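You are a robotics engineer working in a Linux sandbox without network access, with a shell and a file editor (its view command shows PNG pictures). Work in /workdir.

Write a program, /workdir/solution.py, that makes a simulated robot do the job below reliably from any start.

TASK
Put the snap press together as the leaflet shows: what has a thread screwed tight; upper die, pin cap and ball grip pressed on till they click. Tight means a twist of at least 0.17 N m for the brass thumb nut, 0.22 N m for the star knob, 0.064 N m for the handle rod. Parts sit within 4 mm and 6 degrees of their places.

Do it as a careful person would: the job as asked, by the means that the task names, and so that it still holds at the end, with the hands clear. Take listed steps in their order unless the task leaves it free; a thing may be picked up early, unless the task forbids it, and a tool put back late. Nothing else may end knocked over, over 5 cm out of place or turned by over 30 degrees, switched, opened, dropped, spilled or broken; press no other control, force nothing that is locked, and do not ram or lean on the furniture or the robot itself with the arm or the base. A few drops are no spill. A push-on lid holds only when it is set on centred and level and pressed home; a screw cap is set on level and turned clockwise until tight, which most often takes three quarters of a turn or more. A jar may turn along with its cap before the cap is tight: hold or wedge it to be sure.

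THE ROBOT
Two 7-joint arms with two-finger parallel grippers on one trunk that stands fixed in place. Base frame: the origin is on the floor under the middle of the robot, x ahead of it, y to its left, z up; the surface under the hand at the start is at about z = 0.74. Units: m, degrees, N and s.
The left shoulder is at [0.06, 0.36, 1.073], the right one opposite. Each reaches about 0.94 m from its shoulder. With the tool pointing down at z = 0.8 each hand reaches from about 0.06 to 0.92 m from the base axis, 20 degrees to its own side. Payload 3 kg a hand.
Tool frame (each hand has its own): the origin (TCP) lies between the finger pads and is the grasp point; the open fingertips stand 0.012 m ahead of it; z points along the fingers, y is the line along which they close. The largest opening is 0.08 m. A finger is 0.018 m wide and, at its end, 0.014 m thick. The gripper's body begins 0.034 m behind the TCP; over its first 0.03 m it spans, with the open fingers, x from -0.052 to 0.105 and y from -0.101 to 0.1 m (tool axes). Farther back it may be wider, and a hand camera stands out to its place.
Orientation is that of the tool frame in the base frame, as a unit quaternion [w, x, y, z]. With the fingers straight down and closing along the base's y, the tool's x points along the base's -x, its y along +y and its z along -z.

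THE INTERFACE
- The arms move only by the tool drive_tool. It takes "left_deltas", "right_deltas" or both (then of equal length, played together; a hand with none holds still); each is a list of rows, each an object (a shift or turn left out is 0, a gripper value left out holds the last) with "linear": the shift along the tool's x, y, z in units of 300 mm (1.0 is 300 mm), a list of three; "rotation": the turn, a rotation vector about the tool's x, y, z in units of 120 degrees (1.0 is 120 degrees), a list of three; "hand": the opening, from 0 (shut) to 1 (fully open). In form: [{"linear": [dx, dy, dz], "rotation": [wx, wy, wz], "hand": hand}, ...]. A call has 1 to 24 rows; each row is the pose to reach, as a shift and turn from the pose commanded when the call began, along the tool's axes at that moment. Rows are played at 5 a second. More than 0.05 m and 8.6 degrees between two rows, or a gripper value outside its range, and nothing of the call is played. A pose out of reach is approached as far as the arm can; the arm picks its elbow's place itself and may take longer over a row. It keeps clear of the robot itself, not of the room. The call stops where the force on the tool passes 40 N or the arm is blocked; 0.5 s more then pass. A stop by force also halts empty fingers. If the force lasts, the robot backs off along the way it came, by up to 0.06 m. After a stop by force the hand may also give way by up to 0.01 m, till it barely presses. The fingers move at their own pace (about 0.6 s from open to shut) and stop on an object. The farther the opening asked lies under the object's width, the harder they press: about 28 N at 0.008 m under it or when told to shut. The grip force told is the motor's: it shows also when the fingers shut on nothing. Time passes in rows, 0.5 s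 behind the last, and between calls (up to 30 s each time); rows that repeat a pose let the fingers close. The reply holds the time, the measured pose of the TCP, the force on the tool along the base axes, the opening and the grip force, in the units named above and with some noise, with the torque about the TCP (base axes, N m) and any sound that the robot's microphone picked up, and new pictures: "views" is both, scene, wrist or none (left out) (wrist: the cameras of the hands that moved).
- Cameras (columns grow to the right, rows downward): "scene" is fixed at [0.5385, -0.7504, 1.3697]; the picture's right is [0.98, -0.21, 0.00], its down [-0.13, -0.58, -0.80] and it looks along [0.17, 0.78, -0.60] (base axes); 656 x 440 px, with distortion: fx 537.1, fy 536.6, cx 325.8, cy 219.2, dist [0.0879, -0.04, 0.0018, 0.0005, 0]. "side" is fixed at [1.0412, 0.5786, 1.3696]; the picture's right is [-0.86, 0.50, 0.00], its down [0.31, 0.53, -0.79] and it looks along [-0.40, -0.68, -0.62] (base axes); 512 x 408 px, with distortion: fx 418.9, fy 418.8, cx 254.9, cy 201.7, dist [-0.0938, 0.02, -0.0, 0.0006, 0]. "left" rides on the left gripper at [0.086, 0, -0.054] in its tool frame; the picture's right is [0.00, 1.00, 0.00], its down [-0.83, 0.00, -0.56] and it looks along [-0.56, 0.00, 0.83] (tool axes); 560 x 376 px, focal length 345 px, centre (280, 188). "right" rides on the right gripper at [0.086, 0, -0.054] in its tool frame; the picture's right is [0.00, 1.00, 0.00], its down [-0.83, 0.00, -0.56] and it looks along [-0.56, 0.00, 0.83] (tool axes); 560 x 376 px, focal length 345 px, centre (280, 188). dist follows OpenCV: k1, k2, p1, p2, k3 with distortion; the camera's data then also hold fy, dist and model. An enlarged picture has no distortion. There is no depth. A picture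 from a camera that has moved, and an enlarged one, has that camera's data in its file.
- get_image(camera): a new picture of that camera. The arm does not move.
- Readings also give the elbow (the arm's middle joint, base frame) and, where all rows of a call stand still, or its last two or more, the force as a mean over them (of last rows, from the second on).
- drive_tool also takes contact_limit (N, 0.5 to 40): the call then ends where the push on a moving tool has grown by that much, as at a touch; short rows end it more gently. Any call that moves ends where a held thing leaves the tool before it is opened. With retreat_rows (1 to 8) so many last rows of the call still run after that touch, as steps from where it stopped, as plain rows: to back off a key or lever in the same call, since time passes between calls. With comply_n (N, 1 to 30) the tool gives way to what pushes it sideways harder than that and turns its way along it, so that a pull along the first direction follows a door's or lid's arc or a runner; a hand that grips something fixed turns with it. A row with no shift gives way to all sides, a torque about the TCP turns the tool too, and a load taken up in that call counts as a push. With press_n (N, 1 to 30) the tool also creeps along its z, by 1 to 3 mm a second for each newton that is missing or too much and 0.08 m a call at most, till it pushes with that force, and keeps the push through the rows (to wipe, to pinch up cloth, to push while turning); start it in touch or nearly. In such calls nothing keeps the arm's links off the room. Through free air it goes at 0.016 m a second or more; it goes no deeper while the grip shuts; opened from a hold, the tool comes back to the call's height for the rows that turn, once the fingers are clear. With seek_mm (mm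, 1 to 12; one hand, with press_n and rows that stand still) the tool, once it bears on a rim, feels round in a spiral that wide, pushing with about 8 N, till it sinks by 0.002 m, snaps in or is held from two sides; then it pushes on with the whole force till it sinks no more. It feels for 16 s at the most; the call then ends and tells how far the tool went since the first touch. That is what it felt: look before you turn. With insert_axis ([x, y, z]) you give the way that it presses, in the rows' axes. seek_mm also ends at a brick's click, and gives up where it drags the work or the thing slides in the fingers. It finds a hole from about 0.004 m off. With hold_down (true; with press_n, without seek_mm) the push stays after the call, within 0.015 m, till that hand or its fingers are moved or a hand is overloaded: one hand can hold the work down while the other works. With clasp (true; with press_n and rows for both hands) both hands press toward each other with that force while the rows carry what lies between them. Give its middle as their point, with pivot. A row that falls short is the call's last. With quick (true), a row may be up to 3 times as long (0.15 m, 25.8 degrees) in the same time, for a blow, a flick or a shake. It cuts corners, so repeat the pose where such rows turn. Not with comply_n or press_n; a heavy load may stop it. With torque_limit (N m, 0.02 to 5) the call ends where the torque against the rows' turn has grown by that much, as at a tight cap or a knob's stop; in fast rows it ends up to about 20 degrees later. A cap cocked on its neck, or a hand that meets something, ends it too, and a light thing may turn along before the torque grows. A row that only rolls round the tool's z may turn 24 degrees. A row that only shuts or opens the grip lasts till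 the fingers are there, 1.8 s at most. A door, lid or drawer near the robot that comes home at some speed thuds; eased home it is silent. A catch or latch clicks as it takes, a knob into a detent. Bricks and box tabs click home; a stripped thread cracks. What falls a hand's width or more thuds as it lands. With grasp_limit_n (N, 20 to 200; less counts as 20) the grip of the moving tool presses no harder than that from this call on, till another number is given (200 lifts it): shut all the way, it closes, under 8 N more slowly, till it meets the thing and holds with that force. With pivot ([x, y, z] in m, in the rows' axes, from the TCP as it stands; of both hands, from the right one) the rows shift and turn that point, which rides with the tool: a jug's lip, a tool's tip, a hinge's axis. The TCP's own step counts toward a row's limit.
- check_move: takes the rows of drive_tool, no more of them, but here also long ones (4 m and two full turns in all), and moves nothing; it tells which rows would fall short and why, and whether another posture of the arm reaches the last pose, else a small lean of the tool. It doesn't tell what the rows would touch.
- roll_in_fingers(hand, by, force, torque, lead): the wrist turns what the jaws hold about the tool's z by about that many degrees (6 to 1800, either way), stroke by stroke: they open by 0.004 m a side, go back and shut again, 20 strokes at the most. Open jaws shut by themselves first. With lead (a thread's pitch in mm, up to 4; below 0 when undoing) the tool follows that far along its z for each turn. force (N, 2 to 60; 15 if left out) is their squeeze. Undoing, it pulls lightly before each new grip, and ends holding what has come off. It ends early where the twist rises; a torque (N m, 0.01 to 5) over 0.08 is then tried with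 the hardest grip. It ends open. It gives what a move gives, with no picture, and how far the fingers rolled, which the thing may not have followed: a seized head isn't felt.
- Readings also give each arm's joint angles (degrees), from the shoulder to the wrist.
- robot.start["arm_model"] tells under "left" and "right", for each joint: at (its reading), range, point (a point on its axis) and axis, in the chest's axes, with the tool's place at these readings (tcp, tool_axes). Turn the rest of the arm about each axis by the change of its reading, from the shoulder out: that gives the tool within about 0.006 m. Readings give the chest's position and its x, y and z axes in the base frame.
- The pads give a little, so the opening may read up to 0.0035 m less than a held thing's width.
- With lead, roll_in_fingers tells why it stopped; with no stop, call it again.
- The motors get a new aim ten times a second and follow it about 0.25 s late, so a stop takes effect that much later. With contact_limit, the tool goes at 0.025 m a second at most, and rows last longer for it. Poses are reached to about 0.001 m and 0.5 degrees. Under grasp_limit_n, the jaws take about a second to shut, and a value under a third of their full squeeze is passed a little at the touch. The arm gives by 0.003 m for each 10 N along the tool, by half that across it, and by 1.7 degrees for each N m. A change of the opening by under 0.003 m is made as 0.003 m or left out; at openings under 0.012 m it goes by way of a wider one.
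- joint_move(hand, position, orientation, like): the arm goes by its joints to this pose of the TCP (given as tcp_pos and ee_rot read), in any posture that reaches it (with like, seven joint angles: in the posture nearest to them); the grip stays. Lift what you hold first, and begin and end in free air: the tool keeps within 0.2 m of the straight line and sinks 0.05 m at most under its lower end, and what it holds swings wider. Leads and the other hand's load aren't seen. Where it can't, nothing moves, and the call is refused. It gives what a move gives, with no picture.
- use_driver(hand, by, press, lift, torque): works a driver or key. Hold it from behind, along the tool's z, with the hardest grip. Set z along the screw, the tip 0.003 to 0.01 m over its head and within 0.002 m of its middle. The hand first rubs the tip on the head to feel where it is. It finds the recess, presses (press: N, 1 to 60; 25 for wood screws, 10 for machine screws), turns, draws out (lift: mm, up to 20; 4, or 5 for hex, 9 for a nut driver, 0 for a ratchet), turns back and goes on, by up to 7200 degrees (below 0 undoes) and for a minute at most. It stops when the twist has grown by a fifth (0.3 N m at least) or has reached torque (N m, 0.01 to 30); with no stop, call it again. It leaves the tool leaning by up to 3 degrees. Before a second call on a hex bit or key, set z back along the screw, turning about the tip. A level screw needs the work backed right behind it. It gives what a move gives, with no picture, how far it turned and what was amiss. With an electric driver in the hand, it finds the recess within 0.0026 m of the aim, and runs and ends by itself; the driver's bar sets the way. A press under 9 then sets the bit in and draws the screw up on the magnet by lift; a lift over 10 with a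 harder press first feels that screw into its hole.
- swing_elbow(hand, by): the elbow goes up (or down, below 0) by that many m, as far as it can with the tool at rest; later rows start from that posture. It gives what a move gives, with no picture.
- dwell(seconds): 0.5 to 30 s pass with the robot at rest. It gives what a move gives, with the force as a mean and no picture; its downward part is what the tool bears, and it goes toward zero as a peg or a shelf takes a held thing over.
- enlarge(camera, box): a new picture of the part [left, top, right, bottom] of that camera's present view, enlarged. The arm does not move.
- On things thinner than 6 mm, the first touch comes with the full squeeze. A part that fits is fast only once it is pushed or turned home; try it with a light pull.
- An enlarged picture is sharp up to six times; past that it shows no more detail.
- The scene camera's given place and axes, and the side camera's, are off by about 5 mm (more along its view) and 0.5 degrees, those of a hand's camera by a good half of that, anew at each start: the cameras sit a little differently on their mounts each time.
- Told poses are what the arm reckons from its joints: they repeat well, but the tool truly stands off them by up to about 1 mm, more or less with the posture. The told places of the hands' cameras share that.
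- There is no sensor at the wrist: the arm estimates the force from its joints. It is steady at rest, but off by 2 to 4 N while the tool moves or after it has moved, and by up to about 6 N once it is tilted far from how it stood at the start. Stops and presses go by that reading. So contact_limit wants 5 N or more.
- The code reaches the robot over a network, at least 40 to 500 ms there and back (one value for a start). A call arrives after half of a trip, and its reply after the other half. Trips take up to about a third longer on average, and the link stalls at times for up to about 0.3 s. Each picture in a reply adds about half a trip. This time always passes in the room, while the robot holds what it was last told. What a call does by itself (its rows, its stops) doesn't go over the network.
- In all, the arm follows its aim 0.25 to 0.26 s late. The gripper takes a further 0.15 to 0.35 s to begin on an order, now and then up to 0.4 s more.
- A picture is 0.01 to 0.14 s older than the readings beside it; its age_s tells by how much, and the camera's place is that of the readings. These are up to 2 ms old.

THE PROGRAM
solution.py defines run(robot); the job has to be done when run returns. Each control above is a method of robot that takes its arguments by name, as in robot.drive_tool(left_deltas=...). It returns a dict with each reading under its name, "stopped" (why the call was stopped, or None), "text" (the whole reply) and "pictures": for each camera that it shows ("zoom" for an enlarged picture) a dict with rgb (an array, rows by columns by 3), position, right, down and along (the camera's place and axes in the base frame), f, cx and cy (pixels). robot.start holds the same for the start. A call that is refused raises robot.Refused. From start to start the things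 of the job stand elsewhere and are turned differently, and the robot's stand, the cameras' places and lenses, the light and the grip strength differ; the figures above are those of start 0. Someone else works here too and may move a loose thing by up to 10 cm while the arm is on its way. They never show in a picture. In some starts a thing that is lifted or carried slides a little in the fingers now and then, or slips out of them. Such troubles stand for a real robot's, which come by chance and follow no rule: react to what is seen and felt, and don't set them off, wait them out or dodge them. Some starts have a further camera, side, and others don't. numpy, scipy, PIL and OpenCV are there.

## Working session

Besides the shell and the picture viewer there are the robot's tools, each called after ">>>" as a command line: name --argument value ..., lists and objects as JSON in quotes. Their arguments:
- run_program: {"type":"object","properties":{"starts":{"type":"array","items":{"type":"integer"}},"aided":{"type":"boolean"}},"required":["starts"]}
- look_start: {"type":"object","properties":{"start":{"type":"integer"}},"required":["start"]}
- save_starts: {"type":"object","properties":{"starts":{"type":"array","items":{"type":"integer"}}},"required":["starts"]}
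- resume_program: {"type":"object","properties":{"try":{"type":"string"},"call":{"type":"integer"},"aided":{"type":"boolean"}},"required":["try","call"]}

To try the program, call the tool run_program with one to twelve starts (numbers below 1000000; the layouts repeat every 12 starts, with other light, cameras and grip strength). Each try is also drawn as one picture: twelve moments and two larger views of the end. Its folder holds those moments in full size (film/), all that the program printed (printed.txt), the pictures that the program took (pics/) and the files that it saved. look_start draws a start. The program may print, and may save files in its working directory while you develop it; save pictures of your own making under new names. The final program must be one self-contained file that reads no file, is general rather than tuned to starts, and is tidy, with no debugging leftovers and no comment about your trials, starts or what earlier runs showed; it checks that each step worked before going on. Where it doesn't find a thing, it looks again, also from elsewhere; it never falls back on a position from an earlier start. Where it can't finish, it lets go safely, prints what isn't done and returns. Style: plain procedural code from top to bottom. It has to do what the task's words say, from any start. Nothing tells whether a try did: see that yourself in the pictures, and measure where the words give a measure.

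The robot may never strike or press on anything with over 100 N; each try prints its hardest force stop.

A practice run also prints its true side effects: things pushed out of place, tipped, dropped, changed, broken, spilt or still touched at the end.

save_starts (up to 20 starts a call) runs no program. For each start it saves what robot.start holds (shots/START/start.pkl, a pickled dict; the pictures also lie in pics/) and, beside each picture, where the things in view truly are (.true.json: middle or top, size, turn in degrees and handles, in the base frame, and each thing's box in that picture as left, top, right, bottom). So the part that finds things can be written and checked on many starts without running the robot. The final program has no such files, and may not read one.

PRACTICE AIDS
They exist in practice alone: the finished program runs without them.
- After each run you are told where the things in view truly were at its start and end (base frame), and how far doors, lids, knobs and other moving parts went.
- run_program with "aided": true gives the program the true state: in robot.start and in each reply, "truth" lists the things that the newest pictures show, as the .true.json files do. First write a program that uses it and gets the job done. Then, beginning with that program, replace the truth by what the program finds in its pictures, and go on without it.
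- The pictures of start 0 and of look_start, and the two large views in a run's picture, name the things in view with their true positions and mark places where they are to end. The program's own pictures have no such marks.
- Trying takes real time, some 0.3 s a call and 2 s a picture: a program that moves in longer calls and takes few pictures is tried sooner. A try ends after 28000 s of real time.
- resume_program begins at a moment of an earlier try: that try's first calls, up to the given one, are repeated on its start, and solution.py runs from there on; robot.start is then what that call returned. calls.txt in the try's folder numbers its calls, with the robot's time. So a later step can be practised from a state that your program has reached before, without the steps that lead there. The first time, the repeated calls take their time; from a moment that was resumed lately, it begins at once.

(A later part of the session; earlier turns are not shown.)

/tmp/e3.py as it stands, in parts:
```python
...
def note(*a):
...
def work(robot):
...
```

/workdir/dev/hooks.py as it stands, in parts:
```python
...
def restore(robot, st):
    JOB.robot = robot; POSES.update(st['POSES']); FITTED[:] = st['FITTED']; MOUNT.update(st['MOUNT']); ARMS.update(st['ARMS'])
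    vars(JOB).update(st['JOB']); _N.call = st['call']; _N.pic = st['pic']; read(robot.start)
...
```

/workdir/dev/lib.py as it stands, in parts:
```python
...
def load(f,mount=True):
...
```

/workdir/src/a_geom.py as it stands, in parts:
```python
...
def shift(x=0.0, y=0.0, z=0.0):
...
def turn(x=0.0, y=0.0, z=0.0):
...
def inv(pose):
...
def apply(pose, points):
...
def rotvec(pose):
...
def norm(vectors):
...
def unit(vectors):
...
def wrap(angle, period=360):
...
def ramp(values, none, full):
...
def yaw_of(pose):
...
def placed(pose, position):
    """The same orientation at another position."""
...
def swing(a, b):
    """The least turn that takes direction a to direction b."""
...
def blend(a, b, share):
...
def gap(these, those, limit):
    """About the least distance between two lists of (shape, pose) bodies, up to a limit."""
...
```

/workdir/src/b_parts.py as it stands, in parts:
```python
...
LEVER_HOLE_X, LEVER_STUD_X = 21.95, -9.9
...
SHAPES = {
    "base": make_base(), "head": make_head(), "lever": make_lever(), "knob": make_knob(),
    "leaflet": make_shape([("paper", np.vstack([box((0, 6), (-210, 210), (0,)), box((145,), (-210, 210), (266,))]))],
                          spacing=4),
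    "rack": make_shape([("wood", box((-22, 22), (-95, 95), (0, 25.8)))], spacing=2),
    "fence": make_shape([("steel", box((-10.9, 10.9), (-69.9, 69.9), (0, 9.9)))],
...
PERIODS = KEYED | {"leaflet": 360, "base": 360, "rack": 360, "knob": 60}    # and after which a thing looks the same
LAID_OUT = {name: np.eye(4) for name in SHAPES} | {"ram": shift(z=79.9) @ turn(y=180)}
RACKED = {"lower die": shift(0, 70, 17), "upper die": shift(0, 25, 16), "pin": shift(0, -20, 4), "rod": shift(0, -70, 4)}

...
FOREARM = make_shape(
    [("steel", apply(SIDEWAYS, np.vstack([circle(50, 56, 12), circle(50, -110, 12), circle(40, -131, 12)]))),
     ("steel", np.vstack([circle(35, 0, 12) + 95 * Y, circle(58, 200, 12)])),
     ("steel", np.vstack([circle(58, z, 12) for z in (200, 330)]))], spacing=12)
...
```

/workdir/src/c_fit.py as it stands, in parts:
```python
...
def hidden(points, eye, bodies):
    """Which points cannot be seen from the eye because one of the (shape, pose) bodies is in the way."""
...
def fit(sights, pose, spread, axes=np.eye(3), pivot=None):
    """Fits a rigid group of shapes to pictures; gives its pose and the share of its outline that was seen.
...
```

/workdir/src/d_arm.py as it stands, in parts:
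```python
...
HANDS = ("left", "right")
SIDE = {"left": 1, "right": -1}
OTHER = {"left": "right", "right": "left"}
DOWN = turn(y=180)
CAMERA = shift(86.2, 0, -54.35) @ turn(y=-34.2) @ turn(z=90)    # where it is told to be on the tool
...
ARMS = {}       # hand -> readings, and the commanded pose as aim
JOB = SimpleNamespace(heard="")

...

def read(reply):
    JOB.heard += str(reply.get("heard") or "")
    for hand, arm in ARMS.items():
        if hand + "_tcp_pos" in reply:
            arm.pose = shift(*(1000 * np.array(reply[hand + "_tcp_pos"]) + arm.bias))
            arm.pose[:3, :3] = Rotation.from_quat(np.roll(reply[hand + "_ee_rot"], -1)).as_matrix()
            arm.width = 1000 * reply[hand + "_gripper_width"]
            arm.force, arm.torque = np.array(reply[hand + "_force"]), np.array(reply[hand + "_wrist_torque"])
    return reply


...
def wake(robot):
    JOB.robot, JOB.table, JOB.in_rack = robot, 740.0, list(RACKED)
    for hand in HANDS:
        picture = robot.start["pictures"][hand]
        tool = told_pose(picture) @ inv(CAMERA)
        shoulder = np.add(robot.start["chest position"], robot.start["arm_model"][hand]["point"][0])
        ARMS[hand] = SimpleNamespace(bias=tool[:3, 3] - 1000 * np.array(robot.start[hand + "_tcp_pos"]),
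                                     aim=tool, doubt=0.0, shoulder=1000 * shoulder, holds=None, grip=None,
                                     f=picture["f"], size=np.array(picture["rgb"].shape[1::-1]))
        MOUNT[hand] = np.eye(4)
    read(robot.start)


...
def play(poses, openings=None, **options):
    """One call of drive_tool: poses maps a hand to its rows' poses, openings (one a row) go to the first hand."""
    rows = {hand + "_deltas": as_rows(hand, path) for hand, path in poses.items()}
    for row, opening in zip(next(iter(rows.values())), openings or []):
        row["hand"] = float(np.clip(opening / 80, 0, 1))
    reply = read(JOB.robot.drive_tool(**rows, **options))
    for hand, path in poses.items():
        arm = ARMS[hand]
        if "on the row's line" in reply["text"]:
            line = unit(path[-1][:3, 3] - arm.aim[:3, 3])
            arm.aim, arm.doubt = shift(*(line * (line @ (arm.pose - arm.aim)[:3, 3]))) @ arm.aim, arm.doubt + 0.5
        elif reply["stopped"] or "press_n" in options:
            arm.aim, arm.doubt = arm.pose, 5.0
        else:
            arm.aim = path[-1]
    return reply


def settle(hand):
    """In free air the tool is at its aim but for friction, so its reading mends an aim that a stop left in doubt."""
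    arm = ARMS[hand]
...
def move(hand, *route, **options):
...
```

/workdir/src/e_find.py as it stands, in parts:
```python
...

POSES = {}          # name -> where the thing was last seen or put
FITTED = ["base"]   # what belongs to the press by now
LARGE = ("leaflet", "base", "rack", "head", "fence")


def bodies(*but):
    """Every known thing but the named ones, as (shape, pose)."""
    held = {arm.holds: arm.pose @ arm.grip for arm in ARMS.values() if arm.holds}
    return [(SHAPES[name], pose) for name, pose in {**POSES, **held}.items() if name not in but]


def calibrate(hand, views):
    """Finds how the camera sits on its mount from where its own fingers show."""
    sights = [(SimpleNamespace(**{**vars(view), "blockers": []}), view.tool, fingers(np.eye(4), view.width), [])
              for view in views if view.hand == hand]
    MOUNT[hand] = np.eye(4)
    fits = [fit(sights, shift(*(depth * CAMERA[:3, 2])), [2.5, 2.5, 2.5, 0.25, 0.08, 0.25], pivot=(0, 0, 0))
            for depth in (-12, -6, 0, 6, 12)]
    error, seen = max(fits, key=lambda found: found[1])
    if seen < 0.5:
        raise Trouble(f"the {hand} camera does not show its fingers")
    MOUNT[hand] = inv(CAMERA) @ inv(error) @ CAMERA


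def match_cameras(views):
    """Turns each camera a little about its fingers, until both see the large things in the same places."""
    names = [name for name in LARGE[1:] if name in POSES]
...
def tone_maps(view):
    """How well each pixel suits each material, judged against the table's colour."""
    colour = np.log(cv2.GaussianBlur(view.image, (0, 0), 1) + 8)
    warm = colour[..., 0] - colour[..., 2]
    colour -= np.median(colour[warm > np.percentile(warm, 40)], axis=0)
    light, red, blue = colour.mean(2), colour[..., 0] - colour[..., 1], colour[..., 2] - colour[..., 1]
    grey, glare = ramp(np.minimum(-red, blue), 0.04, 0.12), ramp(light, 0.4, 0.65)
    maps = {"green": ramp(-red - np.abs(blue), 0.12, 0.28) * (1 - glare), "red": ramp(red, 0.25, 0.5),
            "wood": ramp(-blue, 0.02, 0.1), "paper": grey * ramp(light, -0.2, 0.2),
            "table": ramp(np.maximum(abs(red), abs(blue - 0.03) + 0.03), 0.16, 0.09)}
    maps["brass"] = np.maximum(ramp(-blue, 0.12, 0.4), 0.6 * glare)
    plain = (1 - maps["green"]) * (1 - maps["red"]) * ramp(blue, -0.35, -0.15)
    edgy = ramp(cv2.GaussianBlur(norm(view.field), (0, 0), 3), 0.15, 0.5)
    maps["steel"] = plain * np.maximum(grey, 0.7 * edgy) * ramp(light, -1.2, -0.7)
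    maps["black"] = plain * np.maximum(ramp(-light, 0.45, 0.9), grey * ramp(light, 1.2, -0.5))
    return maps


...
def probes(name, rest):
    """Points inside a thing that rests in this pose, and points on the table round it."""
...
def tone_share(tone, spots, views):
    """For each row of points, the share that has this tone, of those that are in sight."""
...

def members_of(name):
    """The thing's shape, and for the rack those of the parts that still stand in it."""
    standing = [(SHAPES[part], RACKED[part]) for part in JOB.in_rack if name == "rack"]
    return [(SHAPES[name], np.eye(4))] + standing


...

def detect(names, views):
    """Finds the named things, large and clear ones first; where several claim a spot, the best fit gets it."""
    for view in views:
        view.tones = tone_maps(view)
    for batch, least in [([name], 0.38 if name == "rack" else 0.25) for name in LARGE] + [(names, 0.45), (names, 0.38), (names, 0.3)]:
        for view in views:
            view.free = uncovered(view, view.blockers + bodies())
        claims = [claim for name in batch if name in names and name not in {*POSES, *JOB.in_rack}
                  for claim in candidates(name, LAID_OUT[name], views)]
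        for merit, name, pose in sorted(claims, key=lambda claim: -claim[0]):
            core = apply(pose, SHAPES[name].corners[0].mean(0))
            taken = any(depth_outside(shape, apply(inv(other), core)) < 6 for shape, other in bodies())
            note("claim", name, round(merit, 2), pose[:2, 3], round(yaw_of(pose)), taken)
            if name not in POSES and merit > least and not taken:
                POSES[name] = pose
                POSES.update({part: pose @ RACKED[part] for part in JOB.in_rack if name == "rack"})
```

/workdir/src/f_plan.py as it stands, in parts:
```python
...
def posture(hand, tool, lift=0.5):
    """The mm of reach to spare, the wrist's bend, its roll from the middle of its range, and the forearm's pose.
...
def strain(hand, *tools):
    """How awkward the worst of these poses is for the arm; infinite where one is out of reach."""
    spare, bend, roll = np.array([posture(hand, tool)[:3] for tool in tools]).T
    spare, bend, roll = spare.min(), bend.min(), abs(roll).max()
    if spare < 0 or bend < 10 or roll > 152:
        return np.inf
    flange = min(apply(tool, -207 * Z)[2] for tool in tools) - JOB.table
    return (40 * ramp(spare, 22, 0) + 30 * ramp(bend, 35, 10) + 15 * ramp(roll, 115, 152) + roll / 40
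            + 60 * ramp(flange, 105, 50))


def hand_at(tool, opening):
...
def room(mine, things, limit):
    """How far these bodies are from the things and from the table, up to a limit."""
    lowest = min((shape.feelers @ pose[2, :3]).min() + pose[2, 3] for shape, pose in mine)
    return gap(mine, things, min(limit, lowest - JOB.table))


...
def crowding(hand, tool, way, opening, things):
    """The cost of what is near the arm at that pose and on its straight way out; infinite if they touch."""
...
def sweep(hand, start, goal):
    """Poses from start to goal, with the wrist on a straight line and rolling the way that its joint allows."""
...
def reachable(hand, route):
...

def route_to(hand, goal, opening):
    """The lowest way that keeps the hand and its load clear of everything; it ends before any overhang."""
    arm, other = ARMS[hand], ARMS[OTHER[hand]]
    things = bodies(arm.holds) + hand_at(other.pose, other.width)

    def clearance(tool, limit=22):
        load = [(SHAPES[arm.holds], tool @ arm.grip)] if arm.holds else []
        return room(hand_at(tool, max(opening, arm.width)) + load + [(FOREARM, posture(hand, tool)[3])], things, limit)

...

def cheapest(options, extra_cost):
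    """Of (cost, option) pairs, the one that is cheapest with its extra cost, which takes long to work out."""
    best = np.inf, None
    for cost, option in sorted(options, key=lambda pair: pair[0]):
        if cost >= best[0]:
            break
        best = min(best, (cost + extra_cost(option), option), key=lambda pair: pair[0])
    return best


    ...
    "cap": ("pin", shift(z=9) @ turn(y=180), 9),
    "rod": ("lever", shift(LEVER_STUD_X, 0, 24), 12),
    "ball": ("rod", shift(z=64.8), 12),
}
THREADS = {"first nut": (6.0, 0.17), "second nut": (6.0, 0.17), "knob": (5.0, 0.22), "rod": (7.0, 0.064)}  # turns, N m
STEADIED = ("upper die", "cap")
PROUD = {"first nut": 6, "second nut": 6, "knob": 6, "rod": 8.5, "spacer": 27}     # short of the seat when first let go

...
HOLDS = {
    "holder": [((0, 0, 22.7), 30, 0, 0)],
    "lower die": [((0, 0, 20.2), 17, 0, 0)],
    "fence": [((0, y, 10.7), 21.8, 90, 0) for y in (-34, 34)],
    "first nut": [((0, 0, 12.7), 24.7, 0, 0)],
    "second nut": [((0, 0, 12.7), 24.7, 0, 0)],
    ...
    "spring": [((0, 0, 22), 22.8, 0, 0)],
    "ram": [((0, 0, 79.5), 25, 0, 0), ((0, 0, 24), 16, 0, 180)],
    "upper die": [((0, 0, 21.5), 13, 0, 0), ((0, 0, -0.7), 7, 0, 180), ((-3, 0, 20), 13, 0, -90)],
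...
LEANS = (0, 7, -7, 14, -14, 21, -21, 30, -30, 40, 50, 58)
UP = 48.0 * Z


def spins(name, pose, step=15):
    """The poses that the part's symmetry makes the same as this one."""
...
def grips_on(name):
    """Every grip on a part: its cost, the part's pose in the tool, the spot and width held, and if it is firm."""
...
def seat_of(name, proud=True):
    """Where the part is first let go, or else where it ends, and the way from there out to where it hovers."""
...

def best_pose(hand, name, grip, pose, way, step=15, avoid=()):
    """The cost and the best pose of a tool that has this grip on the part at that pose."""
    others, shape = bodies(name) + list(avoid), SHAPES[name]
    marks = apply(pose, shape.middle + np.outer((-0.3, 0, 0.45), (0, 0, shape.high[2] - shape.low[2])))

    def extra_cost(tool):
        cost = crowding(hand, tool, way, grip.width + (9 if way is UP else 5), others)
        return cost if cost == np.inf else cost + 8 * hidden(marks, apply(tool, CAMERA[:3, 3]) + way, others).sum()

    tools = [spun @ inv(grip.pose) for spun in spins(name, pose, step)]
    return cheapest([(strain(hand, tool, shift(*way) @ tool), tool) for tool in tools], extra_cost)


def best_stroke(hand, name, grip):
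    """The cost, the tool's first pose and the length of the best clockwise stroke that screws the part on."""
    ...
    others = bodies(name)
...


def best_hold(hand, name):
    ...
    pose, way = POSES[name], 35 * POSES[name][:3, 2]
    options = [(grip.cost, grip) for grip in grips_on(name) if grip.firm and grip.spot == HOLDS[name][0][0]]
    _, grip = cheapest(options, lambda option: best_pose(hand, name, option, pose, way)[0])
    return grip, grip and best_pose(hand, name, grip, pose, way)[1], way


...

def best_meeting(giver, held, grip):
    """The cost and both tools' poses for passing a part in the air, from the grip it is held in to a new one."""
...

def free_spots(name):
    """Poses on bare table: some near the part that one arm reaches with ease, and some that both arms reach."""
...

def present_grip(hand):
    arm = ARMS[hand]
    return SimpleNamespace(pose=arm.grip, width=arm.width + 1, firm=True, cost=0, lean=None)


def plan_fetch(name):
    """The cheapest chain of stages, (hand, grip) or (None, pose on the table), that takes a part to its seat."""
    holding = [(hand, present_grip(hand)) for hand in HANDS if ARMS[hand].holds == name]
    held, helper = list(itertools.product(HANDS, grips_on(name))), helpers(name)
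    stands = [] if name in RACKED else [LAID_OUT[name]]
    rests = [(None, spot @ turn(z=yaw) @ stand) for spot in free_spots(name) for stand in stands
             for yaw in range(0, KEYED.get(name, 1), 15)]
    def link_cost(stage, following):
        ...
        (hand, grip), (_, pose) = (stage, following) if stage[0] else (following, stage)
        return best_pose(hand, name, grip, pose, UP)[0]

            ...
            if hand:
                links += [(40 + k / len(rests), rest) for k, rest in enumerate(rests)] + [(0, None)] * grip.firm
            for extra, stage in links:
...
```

View /workdir/start0/pics/000_scene.png

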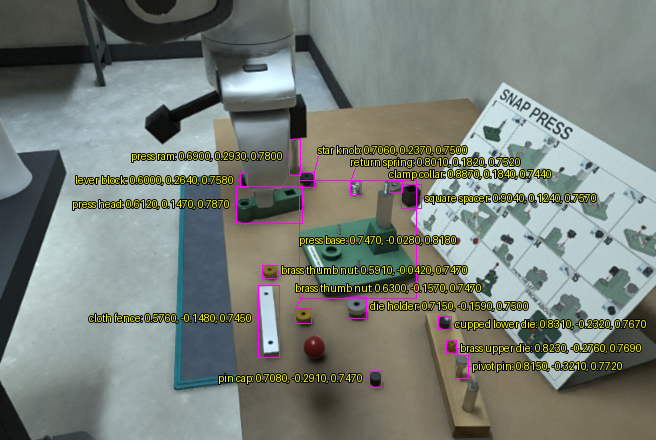

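```bash
cd /workdir && cat dev/lib.py dev/plan.py dev/show.py dev/det.py && ls runs | tail -22 | tr '\n' ' ' && grep -h "left the tool" runs/027*/log.txt | cut -c1-300; df -h /workdir | tail -1
```

```text
import glob,os,sys,pickle,time
for _f in sorted(glob.glob('/workdir/src/*.py')): exec(compile(open(_f).read(),_f,'exec'))
np.set_printoptions(precision=2,suppress=True,linewidth=170)
MOUNT.update(left=np.eye(4),right=np.eye(4))
def six(T): return np.r_[T[:3,3],rotvec(T)]
def load(f,mount=True):
    d=pickle.load(open(f,'rb'))
    v=SimpleNamespace(hand=d['hand'],told=d['told'],f=d['f'],centre=d['centre'],width=d['width'],name=os.path.basename(f)[:-5]); v.tool=v.told@inv(CAMERA)
    if mount: MOUNT.update(d['mount'])
    v.other=d['other']; v.blockers=fingers(v.tool,v.width)+fingers(*d['other'])+[(HAND,d['other'][0])]
    prepare(v,cv2.imdecode(d['png'],1)[:,:,::-1]); return v
def draw(v,px=(),text=''):
    im=(255*(v.image[:,:,::-1]/255.)**.6).astype(np.uint8).copy()
    for u in px: cv2.circle(im,(int(round(u[0])),int(round(u[1]))),1 if len(px)<500 else 0,(0,0,255),-1)
    im=im[::-1,::-1].copy(); cv2.putText(im,v.name+' '+text,(3,14),0,.5,(0,255,255)); return im
def mont(ims,cols,out='/workdir/pics/m1.png',sc=1):
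    ims=[cv2.resize(i,(int(560*sc),int(376*sc)),interpolation=cv2.INTER_AREA) for i in ims]
    while len(ims)%cols: ims.append(ims[0]*0)
    cv2.imwrite(out,np.vstack([np.hstack(ims[i:i+cols]) for i in range(0,len(ims),cols)]))
def last(): return sorted(glob.glob('/workdir/runs/*'))[-1]
import json
TN={'press base':'base','die holder':'holder','cupped lower die':'lower die','cloth fence':'fence','square spacer':'spacer','press head':'head','clamp collar':'collar','return spring':'spring','press ram':'ram','lever block':'lever','pivot pin':'pin','brass thumb nut':'nut','star knob':'knob','brass upper die':'upper die','pin cap':'cap'}
def truth(s):
    out={}
    for f in glob.glob('/workdir/shots/%d/pics/*.true.json'%(s%12)):
        for t in json.load(open(f))['things']:
            if t['name'] in TN: out[TN[t['name']],tuple(t['centre'])]=shift(t['centre'][0]*1000,t['centre'][1]*1000,t['foot_top_z'][0]*1000)@turn(z=t['yaw']+90)
    return [(k[0],v) for k,v in out.items()]
JOB.in_rack=list(RACKED); JOB.table=740.
exec(open('/workdir/dev/lib.py').read())
LAST=[0]
def note(*a): LAST[0]=a
def world(s):
    st=pickle.load(open('/workdir/shots/%d/start.pkl'%s,'rb')); wake(SimpleNamespace(start=st)); POSES.clear(); FITTED[:]=['base']
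    for n,T in truth(s): n=n if n!='nut' else 'second nut' if 'first nut' in POSES else 'first nut'; POSES[n]=T@LAID_OUT[n]
    POSES['rack']=POSES['upper die']@inv(RACKED['upper die']); POSES['rod']=POSES['rack']@RACKED['rod']
    for h in HANDS: ARMS[h].pose=ARMS[h].aim=shift(480,450*SIDE[h],1050)@DOWN
if __name__=='__main__':
  only=os.environ.get('ONLY')
  for s in map(int,sys.argv[1:]):
    world(s); out=''
    for n in SEATS:
        if n in POSES and (not only or n in only.split(',')):
            t=time.time()
            try: ch=plan_fetch(n); d='c%.0f '%LAST[0][2]+'>'.join('%s%d%s'%(h[0],g.lean,'' if g.firm else '*') if h else 'T' for h,g in ch)
            except Trouble: d='NONE'
            out+='%s %s%s; '%(n[:6],d,' t%.0f'%(time.time()-t) if time.time()-t>4 else '')
        POSES[n]=seat_of(n,False)[0]
    print(s,out,flush=True)
def upto(s,name):
    world(s)
    for n in SEATS:
        if n==name: return
        POSES[n]=seat_of(n,False)[0]
def why(h,tool,op,name):
    H=hand_at(tool,op)
    return np.round(posture(h,tool)[:3]),'floor %.1f %.1f'%(room(H[:1],[],99),room(H[1:],[],99)),{n+k:round(g,1) for n in POSES if n!=name for k,m in (('/H',H[:1]),('/F',H[1:])) for g in [gap(m,[(SHAPES[n],POSES[n])],9)] if g<9}
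# show.py run [who-filter] [from call] [to call]: overlays of the fits
exec(open('/workdir/dev/lib.py').read())
ALL={**SHAPES,'FINGER':FINGER,'HAND':HAND}
def fits_of(d): return pickle.load(open(d+'/fits.pkl','rb'))
def sights_of(d,f): return [(load('%s/%s.view'%(d,n)),fr,[(ALL[k],p) for k,p in m],[(ALL[k],p) for k,p in o]) for n,fr,m,o in f['sights']]
def overlay(sight,pose,text=''):
    v,fr,m,o=sight; B=[(s,fr@pose@p) for s,p in m]
    px=np.vstack([outline(v,*b,B[:k]+B[k+1:]+o,most=300)[1] for k,b in enumerate(B)])
    return draw(v,np.vstack([px]*(1+500//max(1,len(px)))),text)
if __name__=='__main__':
    d=glob.glob('/workdir/runs/'+sys.argv[1]+'*')[0]; who=sys.argv[2] if len(sys.argv)>2 else ''; lo,hi=(list(map(int,sys.argv[3:5]))+[0,9999][len(sys.argv[3:5]):])
    ims=[]
    for f in fits_of(d):
        if any(w in f['who'] for w in who.split(',')) and lo<=f['call']<=hi:
            S=sights_of(d,f)
            for s in S[:1] if 'press' in f['who'] else S[-1:]: ims.append(overlay(s,f['result'][0],'%s %d %.2f'%(f['who'],f['call'],f['result'][1])))
    print(len(ims)); ims=ims[-12:]; mont(ims,3 if len(ims)>4 else 2 if len(ims)!=3 else 3,sc=1 if len(ims)<=9 else .9)
exec(open('/workdir/dev/lib.py').read())
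LOG=[]
def note(*a): LOG.append(a)
ims=[]
for d in sys.argv[1:]:
    s=int(d.split('start')[1]); POSES.clear(); JOB.table=740.; JOB.in_rack=list(RACKED); LOG.clear()
    vs=[load(f,False) for f in (sorted(glob.glob(d+'/o*.view')) or sorted(glob.glob(d+'/p*.view'))[:6])]
    t=time.time()
    for h in HANDS: calibrate(h,vs)
    detect(['base'],vs); match_cameras(vs); POSES.clear(); detect(list(SHAPES),vs); print(d,'t=%.1f'%(time.time()-t),'missing',set(SHAPES)-set(POSES))
    out=''
    for n,P in POSES.items():
        c=[T for m,T in truth(s) if n.endswith(m)]
        L=[l for l in LOG if l[1]==n]; mine=[l[2] for l in L if norm(l[3]-P[:2,3])<1e-6]
        same=lambda l:l[1][-3:]==n[-3:] and norm(l[3]-P[:2,3])<8 and abs(wrap(l[4]-yaw_of(P),PERIODS.get(n,1)))<15
        riv=max([(l[2],l[1]) for l in LOG if not same(l) and not(l[1][-3:]==n[-3:]=='nut') and (l[1]==n or norm(l[3]-P[:2,3])<12)],default=(0,''))
        e=min([norm(T[:2,3]-P[:2,3]) for T in c],default=0); ey=wrap(yaw_of(P@inv(LAID_OUT[n]))-yaw_of(c[0]),PERIODS.get(n,1)) if c else 0
        out+='' if mine and mine[0]>0.55 and mine[0]>riv[0]+0.15 and e<3.5 and abs(ey)<4 or not mine and e<3.5 else '%s %s/%.2f%s%s; '%(n,mine[0] if mine else '',riv[0],riv[1][:4],' ERR %.1f %.0f'%(e,ey) if e>3.5 or abs(ey)>4 else '')
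    print(out)
    for v in vs: ims.append(draw(v,np.vstack([outline(v,*b,most=300)[1] for b in bodies()]*2)))
mont(ims[-12:],4,sc=.9)
015_start0 015_start13 016_start0 017_start0 018_start0 019_start0 020_start0 021_start102 021_start103 021_start96 021_start97 022_start97 023_start97 024_start97 025_start97 026_start97 027_start110 027_start111 027_start112 027_start113 028_start97 029_start97 18|48   > drive_tool {} heard: thud | stopped in row 10 (left hand): the held thing left the tool; the commanded pose is now the measured one
244|364   > drive_tool {} stopped in row 5 (right hand): the held thing left the tool; the commanded pose is now the measured one
352|502   > drive_tool {} stopped in row 5 (left hand): the held thing left the tool; the commanded pose is now the measured one
/dev/vda        252G  2.3G   79G   3% /
```

```bash
cd /workdir && cp -r src src_v1 && python3 - <<'EOF'
import re
def sub(path, old, new, count=1):
    s=open(path).read(); assert old in s, (path, old[:60]); open(path,'w').write(s.replace(old,new,count))
def between(path, a, b, new):
    s=open(path).read(); i=s.index(a); j=s.index(b,i) if b else len(s); open(path,'w').write(s[:i]+new+s[j:])

# ---- parts
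sub('src/b_parts.py','''RACKED = {''','''TIPPED = {"holder": (0, 63.6, 90, 180), "first nut": (0, 46.7, 90, 180), "second nut": (0, 46.7, 90, 180),
          "knob": (0, 55, 90, 180), "lower die": (0, 90, 180), "upper die": (0, 90), "cap": (0, 90, 180),
          "ram": (86.3, 180), "pin": (84.8, 180), "ball": (0, 60, 90, 120, 150, 180), "rod": (0, 90), "spring": (0, 90),
          "spacer": (0, 90), "collar": (0, 90), "head": (0, 90, -90), "lever": (0, 90, -90)}   # how a part may land
RACKED = {''')

# ---- arm
p='src/d_arm.py'
between(p,'JOB = SimpleNamespace','def read','''POSES = {}      # name -> where the thing was last seen or put
FITTED = ["base"]   # what belongs to the press by now
FAST = set()    # what has clicked or is tight
LOST = set()    # what has to be looked for again
JOB = SimpleNamespace(table=740.0, in_rack=list(RACKED), heard="", last_goal=None, failed_goals=[], just_found=None)


class Trouble(Exception):
    """A step did not work."""


def lost(name, reason):
    LOST.update([name] + ["rack"] * (name in JOB.in_rack))
    return Trouble(f"the {name} {reason}")


def forget_load(hand):
    """Notes that the hand's load is no longer held; gives its name."""
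    arm = ARMS[hand]
    name, arm.holds = arm.holds, None
    if name not in FITTED:
        POSES[name] = arm.pose @ arm.grip
    return name


''')
sub(p,'''arm.force, arm.torque = np.array(reply[hand + "_force"]), np.array(reply[hand + "_wrist_torque"])''',
 '''arm.force, arm.joints = np.array(reply[hand + "_force"]), list(reply[hand + "_joint angles"])''')
sub(p,'JOB.robot, JOB.table, JOB.in_rack = robot, 740.0, list(RACKED)','JOB.robot = robot')
sub(p,'''holds=None, grip=None,
''','''holds=None, grip=None,
                                     planned=None, opening=80.0, refuge=None,
''')
sub(p,'''            arm.aim = path[-1]
    return reply''','''            arm.aim = path[-1]
    for hand, arm in ARMS.items():
        if arm.holds and (arm.width < arm.planned.width / 3 or f"({hand} hand): the held thing left" in reply["text"]):
            JOB.last_goal = None
            raise lost(forget_load(hand), "slipped out of the fingers")
    return reply''')

# ---- find
p='src/e_find.py'
between(p,'POSES = {}','LARGE =','')
between(p,'def members_of','def detect','''def riders(name):
    """The thing and the parts that go along with it."""
    return FITTED if name == "base" else [name] + JOB.in_rack * (name == "rack")


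def members_of(name):
    """The shapes of the thing and of its riders, with their poses on it."""
    return [(SHAPES[name], np.eye(4))] + [(SHAPES[part], RACKED[part] if name == "rack" else inv(POSES[name]) @ POSES[part])
                                          for part in riders(name)[1:]]


def sights_of(name, views, frame=np.eye(4)):
    return [(view, frame, members_of(name), bodies(*riders(name))) for view in views]


def set_pose(name, pose):
    POSES.update({part: pose @ local for part, (_, local) in zip(riders(name), members_of(name))})


def lowest(shape, pose):
    return min((corners @ pose[2, :3]).min() for corners in shape.corners) + pose[2, 3]


def ground(name, points):
    """The height of what the thing would rest on at each point: the table, the press's plate or the rack."""
    height = np.full(points.shape[:-1], JOB.table)
    for support, top in ("base", 19.8), ("rack", 25.8):
        if support in POSES and name not in LARGE[:3]:
            local = apply(inv(POSES[support]), points)[..., :2]
            height = np.where((abs(local) < SHAPES[support].high[:2]).all(-1), JOB.table + top, height)
    return height


def grounded(name, pose):
    return shift(z=ground(name, apply(pose, SHAPES[name].middle)) - lowest(SHAPES[name], pose)) @ pose


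def rests(name):
    """The ways in which the thing can lie on a level face, with its middle over the origin."""
    tips = [turn(x=tip) if name in ("head", "lever") else turn(y=tip) for tip in TIPPED.get(name, [0])]
    return [placed(tip, [*-apply(tip, SHAPES[name].middle)[:2], -lowest(SHAPES[name], tip)]) for tip in tips]


def period_of(name, pose):
    """The least turn about the vertical after which the thing looks the same; 1 for any turn."""
    return PERIODS.get(name, 1) if abs(pose[2, 2]) > 0.99 else 360


def candidates(name, rest, views):
    """The likeliest poses of a thing that rests that way up, each with its merit."""
    shape, clouds = SHAPES[name], probes(name, rest)

    def tone_score(yaw, positions):
        inside, around = (positions[:, None] + apply(turn(z=yaw), cloud) for cloud in clouds)
        return tone_share(shape.tones[0], inside, views) * (0.2 + 0.8 * tone_share("ground", around, views))

    ends = (0, 180) if name in ("rack", "lever") else (0,)      # these look much the same either way round
    period = period_of(name, rest) / len(ends)
    step = np.clip(shape.radius / 6, 4, 16)
    grid = np.mgrid[450:1100:step, -620:620:step, 0:1].reshape(3, -1).T
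    grid[:, 2] = ground(name, grid)
    core = (grid + (0, 0, min(apply(rest, shape.corners[0])[:, 2].mean(), 20)))[:, None]
    hint = np.concatenate([tone_share(shape.tones[0], part, views) for part in np.array_split(core, 4)])
    grid = grid[np.argsort(-hint)[:np.clip((hint > 0.2).sum(), 1, 2500)]]
    yaws = np.arange(0, period, 15.0) if name != "leaflet" else np.arange(-42.0, 43, 6)
    scores = np.array([tone_score(yaw, grid) for yaw in yaws])
    sights = sights_of(name, views)
    found, floor = [], max(0.1, 0.3 * scores.max())
    while len(found) < len(ends) * (4 if name in LARGE else 6) and scores.max() > floor:
        k, spot = np.unravel_index(scores.argmax(), scores.shape)
        alike = (abs(wrap(yaws - yaws[k], period)) < 50)[:, None]
        scores[alike & (norm(grid - grid[spot]) < max(15, 0.5 * shape.radius))] = 0
        rough, _ = fit(sights, shift(*grid[spot]) @ turn(z=yaws[k]) @ rest, [step, step, 1, 0, 0, 9 * (period > 1)])
        for end in ends:
            start = rough @ inv(rest) @ turn(z=end) @ rest
            pose, seen = fit(sights, start, [step / 2, step / 2, 1.5, 0, 0, 3 * (period > 1)])
            stand = pose @ inv(rest)
            tone = tone_score(yaw_of(stand), stand[None, :3, 3])[0]
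            found.append((seen * tone ** (0.2 if name == "rack" else 0.5), name, grounded(name, pose)))
    return found


''')
sub(p,'''            "table": ramp(np.maximum(abs(red), abs(blue - 0.03) + 0.03), 0.16, 0.09)}''','''            "ground": ramp(np.maximum(abs(red), abs(blue - 0.03) + 0.03), 0.16, 0.09)}''')
sub(p,'''                POSES[name] = pose
                POSES.update({part: pose @ RACKED[part] for part in JOB.in_rack if name == "rack"})''','''                set_pose(name, pose)''')

# ---- plan
p='src/f_plan.py'
sub(p,'''    return (40 * ramp(spare, 22, 0) + 30 * ramp(bend, 35, 10) + 15 * ramp(roll, 115, 152) + roll / 40
            + 60 * ramp(flange, 105, 50))''','''    failures = sum(who == hand and norm(goal[:3, 3] - tools[0][:3, 3]) < 25 and norm(rotvec(inv(goal) @ tools[0])) < 28
                   for who, goal in JOB.failed_goals)
    return (40 * ramp(spare, 22, 0) + 30 * ramp(bend, 35, 10) + 15 * ramp(roll, 115, 152) + roll / 40
            + 60 * ramp(flange, 105, 50) + 30 * failures)''')
sub(p,'''    lowest = min((shape.feelers @ pose[2, :3]).min() + pose[2, 3] for shape, pose in mine)
    return gap(mine, things, min(limit, lowest - JOB.table))''','''    return gap(mine, things, min(limit, *(lowest(*body) - JOB.table for body in mine)))''')
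between(p,'def route_to','def cheapest','''def direct_line(hand, start, goal):
    line = sweep(hand, start, goal)
    bends = [posture(hand, pose)[1] for pose in line]
    if min(bends) < min(bends[0], bends[-1], 25) - 5:      # the wrist can only change sides by hanging down
        hanging = shift(*apply(line[len(line) // 2], -100 * Z)[:2], (start[2, 3] + goal[2, 3]) / 2) @ DOWN
        line = sweep(hand, start, hanging) + sweep(hand, hanging, goal)[1:]
    return line


def route_to(hand, goal, opening):
    """The best way past everything. A load is kept low and off the table's edge, so that a slip does little harm.

    A node of the search is (step along the direct line, level of height, step back toward the shoulder).
    """
    arm, other = ARMS[hand], ARMS[OTHER[hand]]
    things = bodies(arm.holds) + hand_at(other.pose, other.width) + [(FOREARM, posture(OTHER[hand], other.pose)[3])]
    line, climb, comfort = direct_line(hand, arm.aim, goal), goal[2, 3] - arm.aim[2, 3], 14 if arm.holds else 35
    start, end = (0, 0, 0), (len(line) - 1, round(climb / 12), 0)

    @functools.cache
    def pose_at(node):
        step, level, back = node
        pose = blend(line[int(step)], line[int(np.ceil(step))], step % 1)
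        pose[2, 3] = arm.aim[2, 3] + 12 * level + (climb - 12 * end[1]) * step / end[0]
        return shift(*(25 * back * unit((arm.shoulder - pose[:3, 3]) * (1, 1, 0)))) @ pose

    def load_at(node):
        return [(SHAPES[arm.holds], pose_at(node) @ arm.grip)] if arm.holds else []

    @functools.cache
    def space(node):
        mine = hand_at(pose_at(node), max(opening, arm.width)) + load_at(node)
        return room(mine + [(FOREARM, posture(hand, pose_at(node))[3])], things, max(comfort, 25))

    @functools.cache
    def tolls(node):
        drop = sum((lowest(*load) - JOB.table) / 25 + 3 * ramp(load[1][0, 3], 570, 500) for load in load_at(node))
        return drop, 10 * (strain(hand, pose_at(node)) == np.inf)

    def is_free(a, b):
        if min(space(a), space(b)) < min(space(start), space(end), 7) - 0.5:
            return False
        stride, middle = inv(pose_at(a)) @ pose_at(b), tuple(np.add(a, b) / 2)
        return (norm(stride[:3, 3]) + 2 * norm(rotvec(stride)) < max(6, space(a) + space(b))
                or is_free(a, middle) and is_free(middle, b))

    queue, before = [(0.0, 0.0, 0.0, start, start)], {}
    while queue and end not in before and len(before) < 2500:
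        rank, cost, unpaid, node, last = heapq.heappop(queue)
        if node in before or not is_free(last, node):
            continue
        squeeze = unpaid * (8 * ramp(space(node), comfort, 4) ** 2 + 20 * ramp(space(node), 4, 0))
        if squeeze:
            heapq.heappush(queue, (rank + squeeze, cost + squeeze, 0.0, node, last))
            continue
        before[node] = last
        for change in itertools.product((0, 1), (-3, -1, 0, 1, 3), (-1, 0, 1)):
            new = tuple(a + b for a, b in zip(node, change))
            if new not in before and new[0] <= end[0] and -2 <= new[2] <= 6 and new[1] < 40:
                length = np.hypot(change[0], 0.3 * change[1]) + 0.6 * abs(change[2])
                drop, awkward = tolls(new)
                total = cost + length * (1 + awkward) + drop * (change[0] + 0.6 * abs(change[2]))
                left = 1.8 * (end[0] - new[0]) + 0.3 * abs(end[1] - new[1]) + 0.8 * abs(new[2])
                heapq.heappush(queue, (total + left, total, length, new, node))
    if end not in before:
        raise Trouble(f"the {hand} hand has no clear way")
    nodes = [end]
    while nodes[0] != start:
        nodes.insert(0, before[nodes[0]])
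    note("~~route", len(before), space.cache_info().misses, [(*n, round(space(n))) for n in nodes])
    return [pose_at(node) for node in nodes[1:]]


def raise_elbow(hand):
    """Undoes the sideways sag of the elbow, which grows from move to move and uses up the shoulder's range."""
    read(JOB.robot.swing_elbow(hand=hand, by=0.2))
    note("elbow", ARMS[hand].joints, ARMS[hand].pose[:3, 3] - ARMS[hand].aim[:3, 3])


def travel(hand, goal, way=(0, 0, 0), opening=None):
    """Takes the hand to where it hovers, that way off its goal."""
    arm, JOB.last_goal = ARMS[hand], (hand, goal)
    arm.refuge, arm.opening = None, opening or arm.opening
    route = route_to(hand, shift(*way) @ goal, opening or 0)
    if not reachable(hand, route + [goal]):
        raise_elbow(hand)
        if not reachable(hand, route + [goal]):
            raise Trouble(f"the {hand} arm cannot follow its way")
    reply = move(hand, *route, opening=opening, pace=18 if arm.holds else 40, rest=1)
    note("travel", hand, arm.pose[:3, 3] - route[-1][:3, 3], [round(q) for q in arm.joints])
    if not reply["stopped"] and norm(arm.pose[:3, 3] - route[-1][:3, 3]) > 1.5:
        reply = move(hand, route[-1], rest=2)
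        note("travel again", arm.pose[:3, 3] - route[-1][:3, 3])
    if reply["stopped"] or norm(arm.pose[:3, 3] - route[-1][:3, 3]) > 4 + arm.doubt:
        raise Trouble(f"the {hand} arm did not get where it was sent")
    settle(hand)
    arm.refuge = arm.aim


def park(hand):
    spot = shift(600, 520 * SIDE[hand], JOB.table + 250) @ DOWN
    if norm(ARMS[hand].aim[:3, 3] - spot[:3, 3]) > 20:
        travel(hand, spot)
        if abs(ARMS[hand].joints[2]) > 30:
            raise_elbow(hand)


''')
sub(p,'''    "rod": ("lever", shift(LEVER_STUD_X, 0, 24), 12),
    "ball": ("rod", shift(z=64.8), 12),''','''    "rod": ("lever", shift(LEVER_STUD_X, 0, 24.9), 11.5),
    "ball": ("rod", shift(z=64.4), 12.4),''')
sub(p,'"rod": 8.5,','"rod": 7.6,')
sub(p,'STEADIED = ("upper die", "cap")','SNAPS, STEADIED = ("upper die", "cap", "ball"), ("upper die", "cap")')
between(p,'    "ram": [((0, 0, 79.5)','LEANS =','''    "ram": [((0, 0, 79.5), 25, 0, 0)],
    "upper die": [((-3, 0, 20), 13, 0, -90)],
    "lever": [((-8, 0, 15), 16, yaw, 0) for yaw in (0, 180)],
    "pin": [((0, 0, 56.5), 16, 0, 0)],
    "cap": [((0, 0, 13.5), 16, 0, 0)],
    "rod": [((0, 0, 55), 14, 0, 0)],
    "ball": [((0, 0, 13.3), 32, 0, 0)],
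}
# These only serve to bring a part nearer or to turn it over.
LOOSE_HOLDS = {
    "holder": [((0, 0, 0.5), 19, 0, 180)],
    "lower die": [((0, 0, -1.2), 8, 0, 180), ((2, 0, -1.2), 8, 0, 90), ((-2, 0, -1.2), 8, 0, -90)],
    "first nut": [((0, 0, 3), 24.7, 0, 180)],
    "second nut": [((0, 0, 3), 24.7, 0, 180)],
    "spacer": [((0, 0, 31), 39, yaw, 0) for yaw in (30, 45, 60)],
    "head": [((-7.5, 0, 60), 30.7, yaw, 0) for yaw in (90, -90)],
    "knob": [((0, 0, -1), 18, 0, 180)],
    "ram": [((0, 0, 24), 16, 0, 180), ((1, 0, 35), 16, 0, 90), ((-1, 0, 35), 16, 0, -90)],
    "upper die": [((0, 0, 21.5), 13, 0, 0), ((0, 0, -0.7), 7, 0, 180)],
    "lever": [((0, 0, 15), 67.8, yaw, 0) for yaw in (90, -90)],
    "pin": [((0, 0, 20), 8, 0, 180), ((4, 0, 28), 8, 0, 90), ((-4, 0, 28), 8, 0, -90)],
    "cap": [((0, 0, -4.7), 16, 0, 180)],
    "rod": [((3, 0, 28), 14, 0, 90), ((-3, 0, 28), 14, 0, -90)],
    "ball": [((0, 0, 13.3), 32, 0, side) for side in (90, -90, 180)],
}
''')
sub(p,'''def best_pose(hand, name, grip, pose, way, step=15, avoid=()):
    """The cost and the best pose of a tool that has this grip on the part at that pose."""''','''def way_up(tool):
    """The steepest way on which open fingers come off a loose part."""
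    return 48 * unit(Z - tool[:3, 1] * tool[2, 1])


def best_pose(hand, name, grip, pose, way=None, step=15, avoid=()):
    """The cost and the best pose of a tool that has this grip on the part at that pose and leaves that way."""''')
between(p,'''    def extra_cost(tool):
        cost = crowding''','def best_stroke','''    def out(tool):
        return way_up(tool) if way is None else way

    def extra_cost(tool):
        cost = crowding(hand, tool, out(tool), grip.width + (9 if way is None else 5), others)
        eye = apply(tool, CAMERA[:3, 3]) + out(tool)
        return cost if cost == np.inf else cost + 8 * hidden(marks, eye, others).sum()

    tools = [spun @ inv(grip.pose) for spun in spins(name, pose, step)]
    return cheapest([(strain(hand, tool, shift(*out(tool)) @ tool), tool) for tool in tools], extra_cost)


''')
sub(p,'UP = 48.0 * Z\n','')
sub(p,'''    options = [(grip.cost, grip) for grip in grips_on(name) if grip.firm and grip.spot == HOLDS[name][0][0]]
    _, grip = cheapest(options, lambda option: best_pose(hand, name, option, pose, way)[0])
    return grip, grip and best_pose(hand, name, grip, pose, way)[1], way''','''
    def best_tool(grip):
        if name not in THREADS:
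            return best_pose(hand, name, grip, pose, way)
        cost, tool, _ = best_stroke(hand, name, grip)
        return cost, shift(*(pose - seat_of(name)[0])[:3, 3]) @ tool

    _, grip = cheapest([(grip.cost, grip) for grip in grips_on(name) if grip.firm], lambda grip: best_tool(grip)[0])
    return grip, grip and best_tool(grip)[1], way''')
between(p,'def best_meeting','def free_spots','''def best_meeting(giver, held, grip, spots=((560, 0, 240),), things=()):
    """The cost and both tools' poses for passing a part in the air, from the grip it is held in to a new one."""
    taker, options = OTHER[giver], []
    for spin in range(0, 360, 90):
        relative = held.pose @ turn(z=spin + wrap(yaw_of(inv(held.pose) @ turn(z=90)), 90)) @ inv(grip.pose)
        if relative[2, 2] < 0.3 and all(gap(hand_at(np.eye(4), held.width + a), hand_at(relative, grip.width + b), 1) > 0.6
                                        for a, b in ((6, 0), (0, 9), (0, 0))):
            across = swing(unit(relative[:3, 2] - Z), SIDE[giver] * Y)
            for (x, y, height), pitch in itertools.product(spots, range(0, 360, 15)):
                tool = shift(x, y, JOB.table + height) @ turn(y=pitch) @ across
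                if tool[2, 2] < 0.2:
                    cost = strain(giver, tool) + strain(taker, tool @ relative) + 10 * tool[2, 2] + 10
                    options.append((cost + (height - 240 + 560 - x) / 2, (tool, tool @ relative)))

    def extra_cost(tools):
        cost = crowding(giver, tools[0], -45 * tools[0][:3, 2], held.width + 6, [*things, *hand_at(tools[1], grip.width)])
        return cost if cost == np.inf else cost + crowding(
            taker, tools[1], -45 * tools[1][:3, 2], grip.width + 9, [*things, *hand_at(tools[0], held.width)])

    return cheapest(options, extra_cost)


''')
sub(p,'''def present_grip(hand):
    arm = ARMS[hand]
    return SimpleNamespace(pose=arm.grip, width=arm.width + 1, firm=True, cost=0, lean=None)


def plan_fetch(name):''','''def present_grip(hand, trusted=True):
    arm = ARMS[hand]
    return SimpleNamespace(pose=arm.grip, width=arm.width + 1, firm=trusted and arm.planned.firm, lean=None)


def plan_fetch(name, regrip=False):''')
sub(p,'(hand, present_grip(hand)) for hand in HANDS','(hand, present_grip(hand, not regrip)) for hand in HANDS')
sub(p,'''    rests = [(None, spot''','''    stops = [(None, spot''')
sub(p,'[(40 + k / len(rests), rest) for k, rest in enumerate(rests)]','[(40 + k / len(stops), stop) for k, stop in enumerate(stops)]')
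sub(p,'best_pose(hand, name, grip, pose, UP)[0]','best_pose(hand, name, grip, pose)[0]')
EOF
grep -h -E " (take|grip|press|SEATED|meeting|both) " runs/02[1-9]*/log.txt | python3 -c "
import sys,re,collections
D=collections.defaultdict(list)
for l in sys.stdin:
    m=re.match(r'\S+ (take|grip|press|SEATED|meeting|both) ([a-z ]*)([\d.]+)',l)
    if m: D[m[1],m[2]].append(float(m[3]))
for k,v in sorted(D.items()): v.sort(); print(k,len(v),v[:3],v[len(v)//2])
"
```

```text
('SEATED', 'ball ') 1 [0.89] 0.89
('SEATED', 'cap ') 1 [0.67] 0.67
('SEATED', 'collar ') 1 [0.81] 0.81
('SEATED', 'fence ') 2 [0.84, 0.96] 0.96
('SEATED', 'first nut ') 2 [0.61, 0.62] 0.62
('SEATED', 'head ') 1 [0.8] 0.8
('SEATED', 'holder ') 4 [0.7, 0.75, 0.78] 0.78
('SEATED', 'knob ') 1 [0.72] 0.72
('SEATED', 'lever ') 2 [0.68, 0.69] 0.69
('SEATED', 'lower die ') 2 [0.75, 0.76] 0.76
('SEATED', 'pin ') 1 [0.82] 0.82
('SEATED', 'ram ') 1 [0.73] 0.73
('SEATED', 'rod ') 1 [0.75] 0.75
('SEATED', 'second nut ') 2 [0.63, 0.64] 0.64
('SEATED', 'spacer ') 1 [0.76] 0.76
('SEATED', 'spring ') 1 [0.56] 0.56
('SEATED', 'upper die ') 2 [0.88, 0.94] 0.94
('both', '') 3 [0.63, 0.65, 0.73] 0.65
('grip', '') 130 [0.12, 0.13, 0.21] 0.77
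('meeting', '') 3 [0.43, 0.44, 0.49] 0.44
('press', 'base ') 60 [0.45, 0.45, 0.49] 0.65
('press', 'head ') 27 [0.41, 0.46, 0.46] 0.62
('press', 'holder ') 4 [0.65, 0.65, 0.67] 0.67
('press', 'lever ') 5 [0.6, 0.68, 0.7] 0.7
('press', 'pin ') 2 [0.0, 0.39] 0.39
('press', 'ram ') 5 [0.0, 0.0, 0.0] 0.0
('press', 'rod ') 2 [0.62, 0.77] 0.77
('take', 'ball ') 5 [0.06, 0.14, 0.88] 0.88
('take', 'cap ') 5 [0.69, 0.74, 0.74] 0.74
('take', 'collar ') 5 [0.7, 0.77, 0.8] 0.8
('take', 'fence ') 6 [0.76, 0.85, 0.85] 0.88
('take', 'first nut ') 6 [0.51, 0.52, 0.53] 0.53
('take', 'head ') 4 [0.74, 0.76, 0.79] 0.79
('take', 'holder ') 8 [0.65, 0.69, 0.69] 0.7
('take', 'knob ') 5 [0.7, 0.7, 0.74] 0.74
('take', 'lever ') 6 [0.74, 0.76, 0.78] 0.8
('take', 'lower die ') 7 [0.09, 0.73, 0.74] 0.75
('take', 'pin ') 6 [0.78, 0.82, 0.83] 0.83
('take', 'ram ') 5 [0.74, 0.75, 0.76] 0.76
('take', 'rod ') 6 [0.66, 0.71, 0.74] 0.75
('take', 'second nut ') 2 [0.55, 0.55] 0.55
('take', 'spacer ') 6 [0.82, 0.87, 0.89] 0.93
('take', 'spring ') 5 [0.45, 0.45, 0.47] 0.47
('take', 'upper die ') 5 [0.7, 0.71, 0.72] 0.72
```

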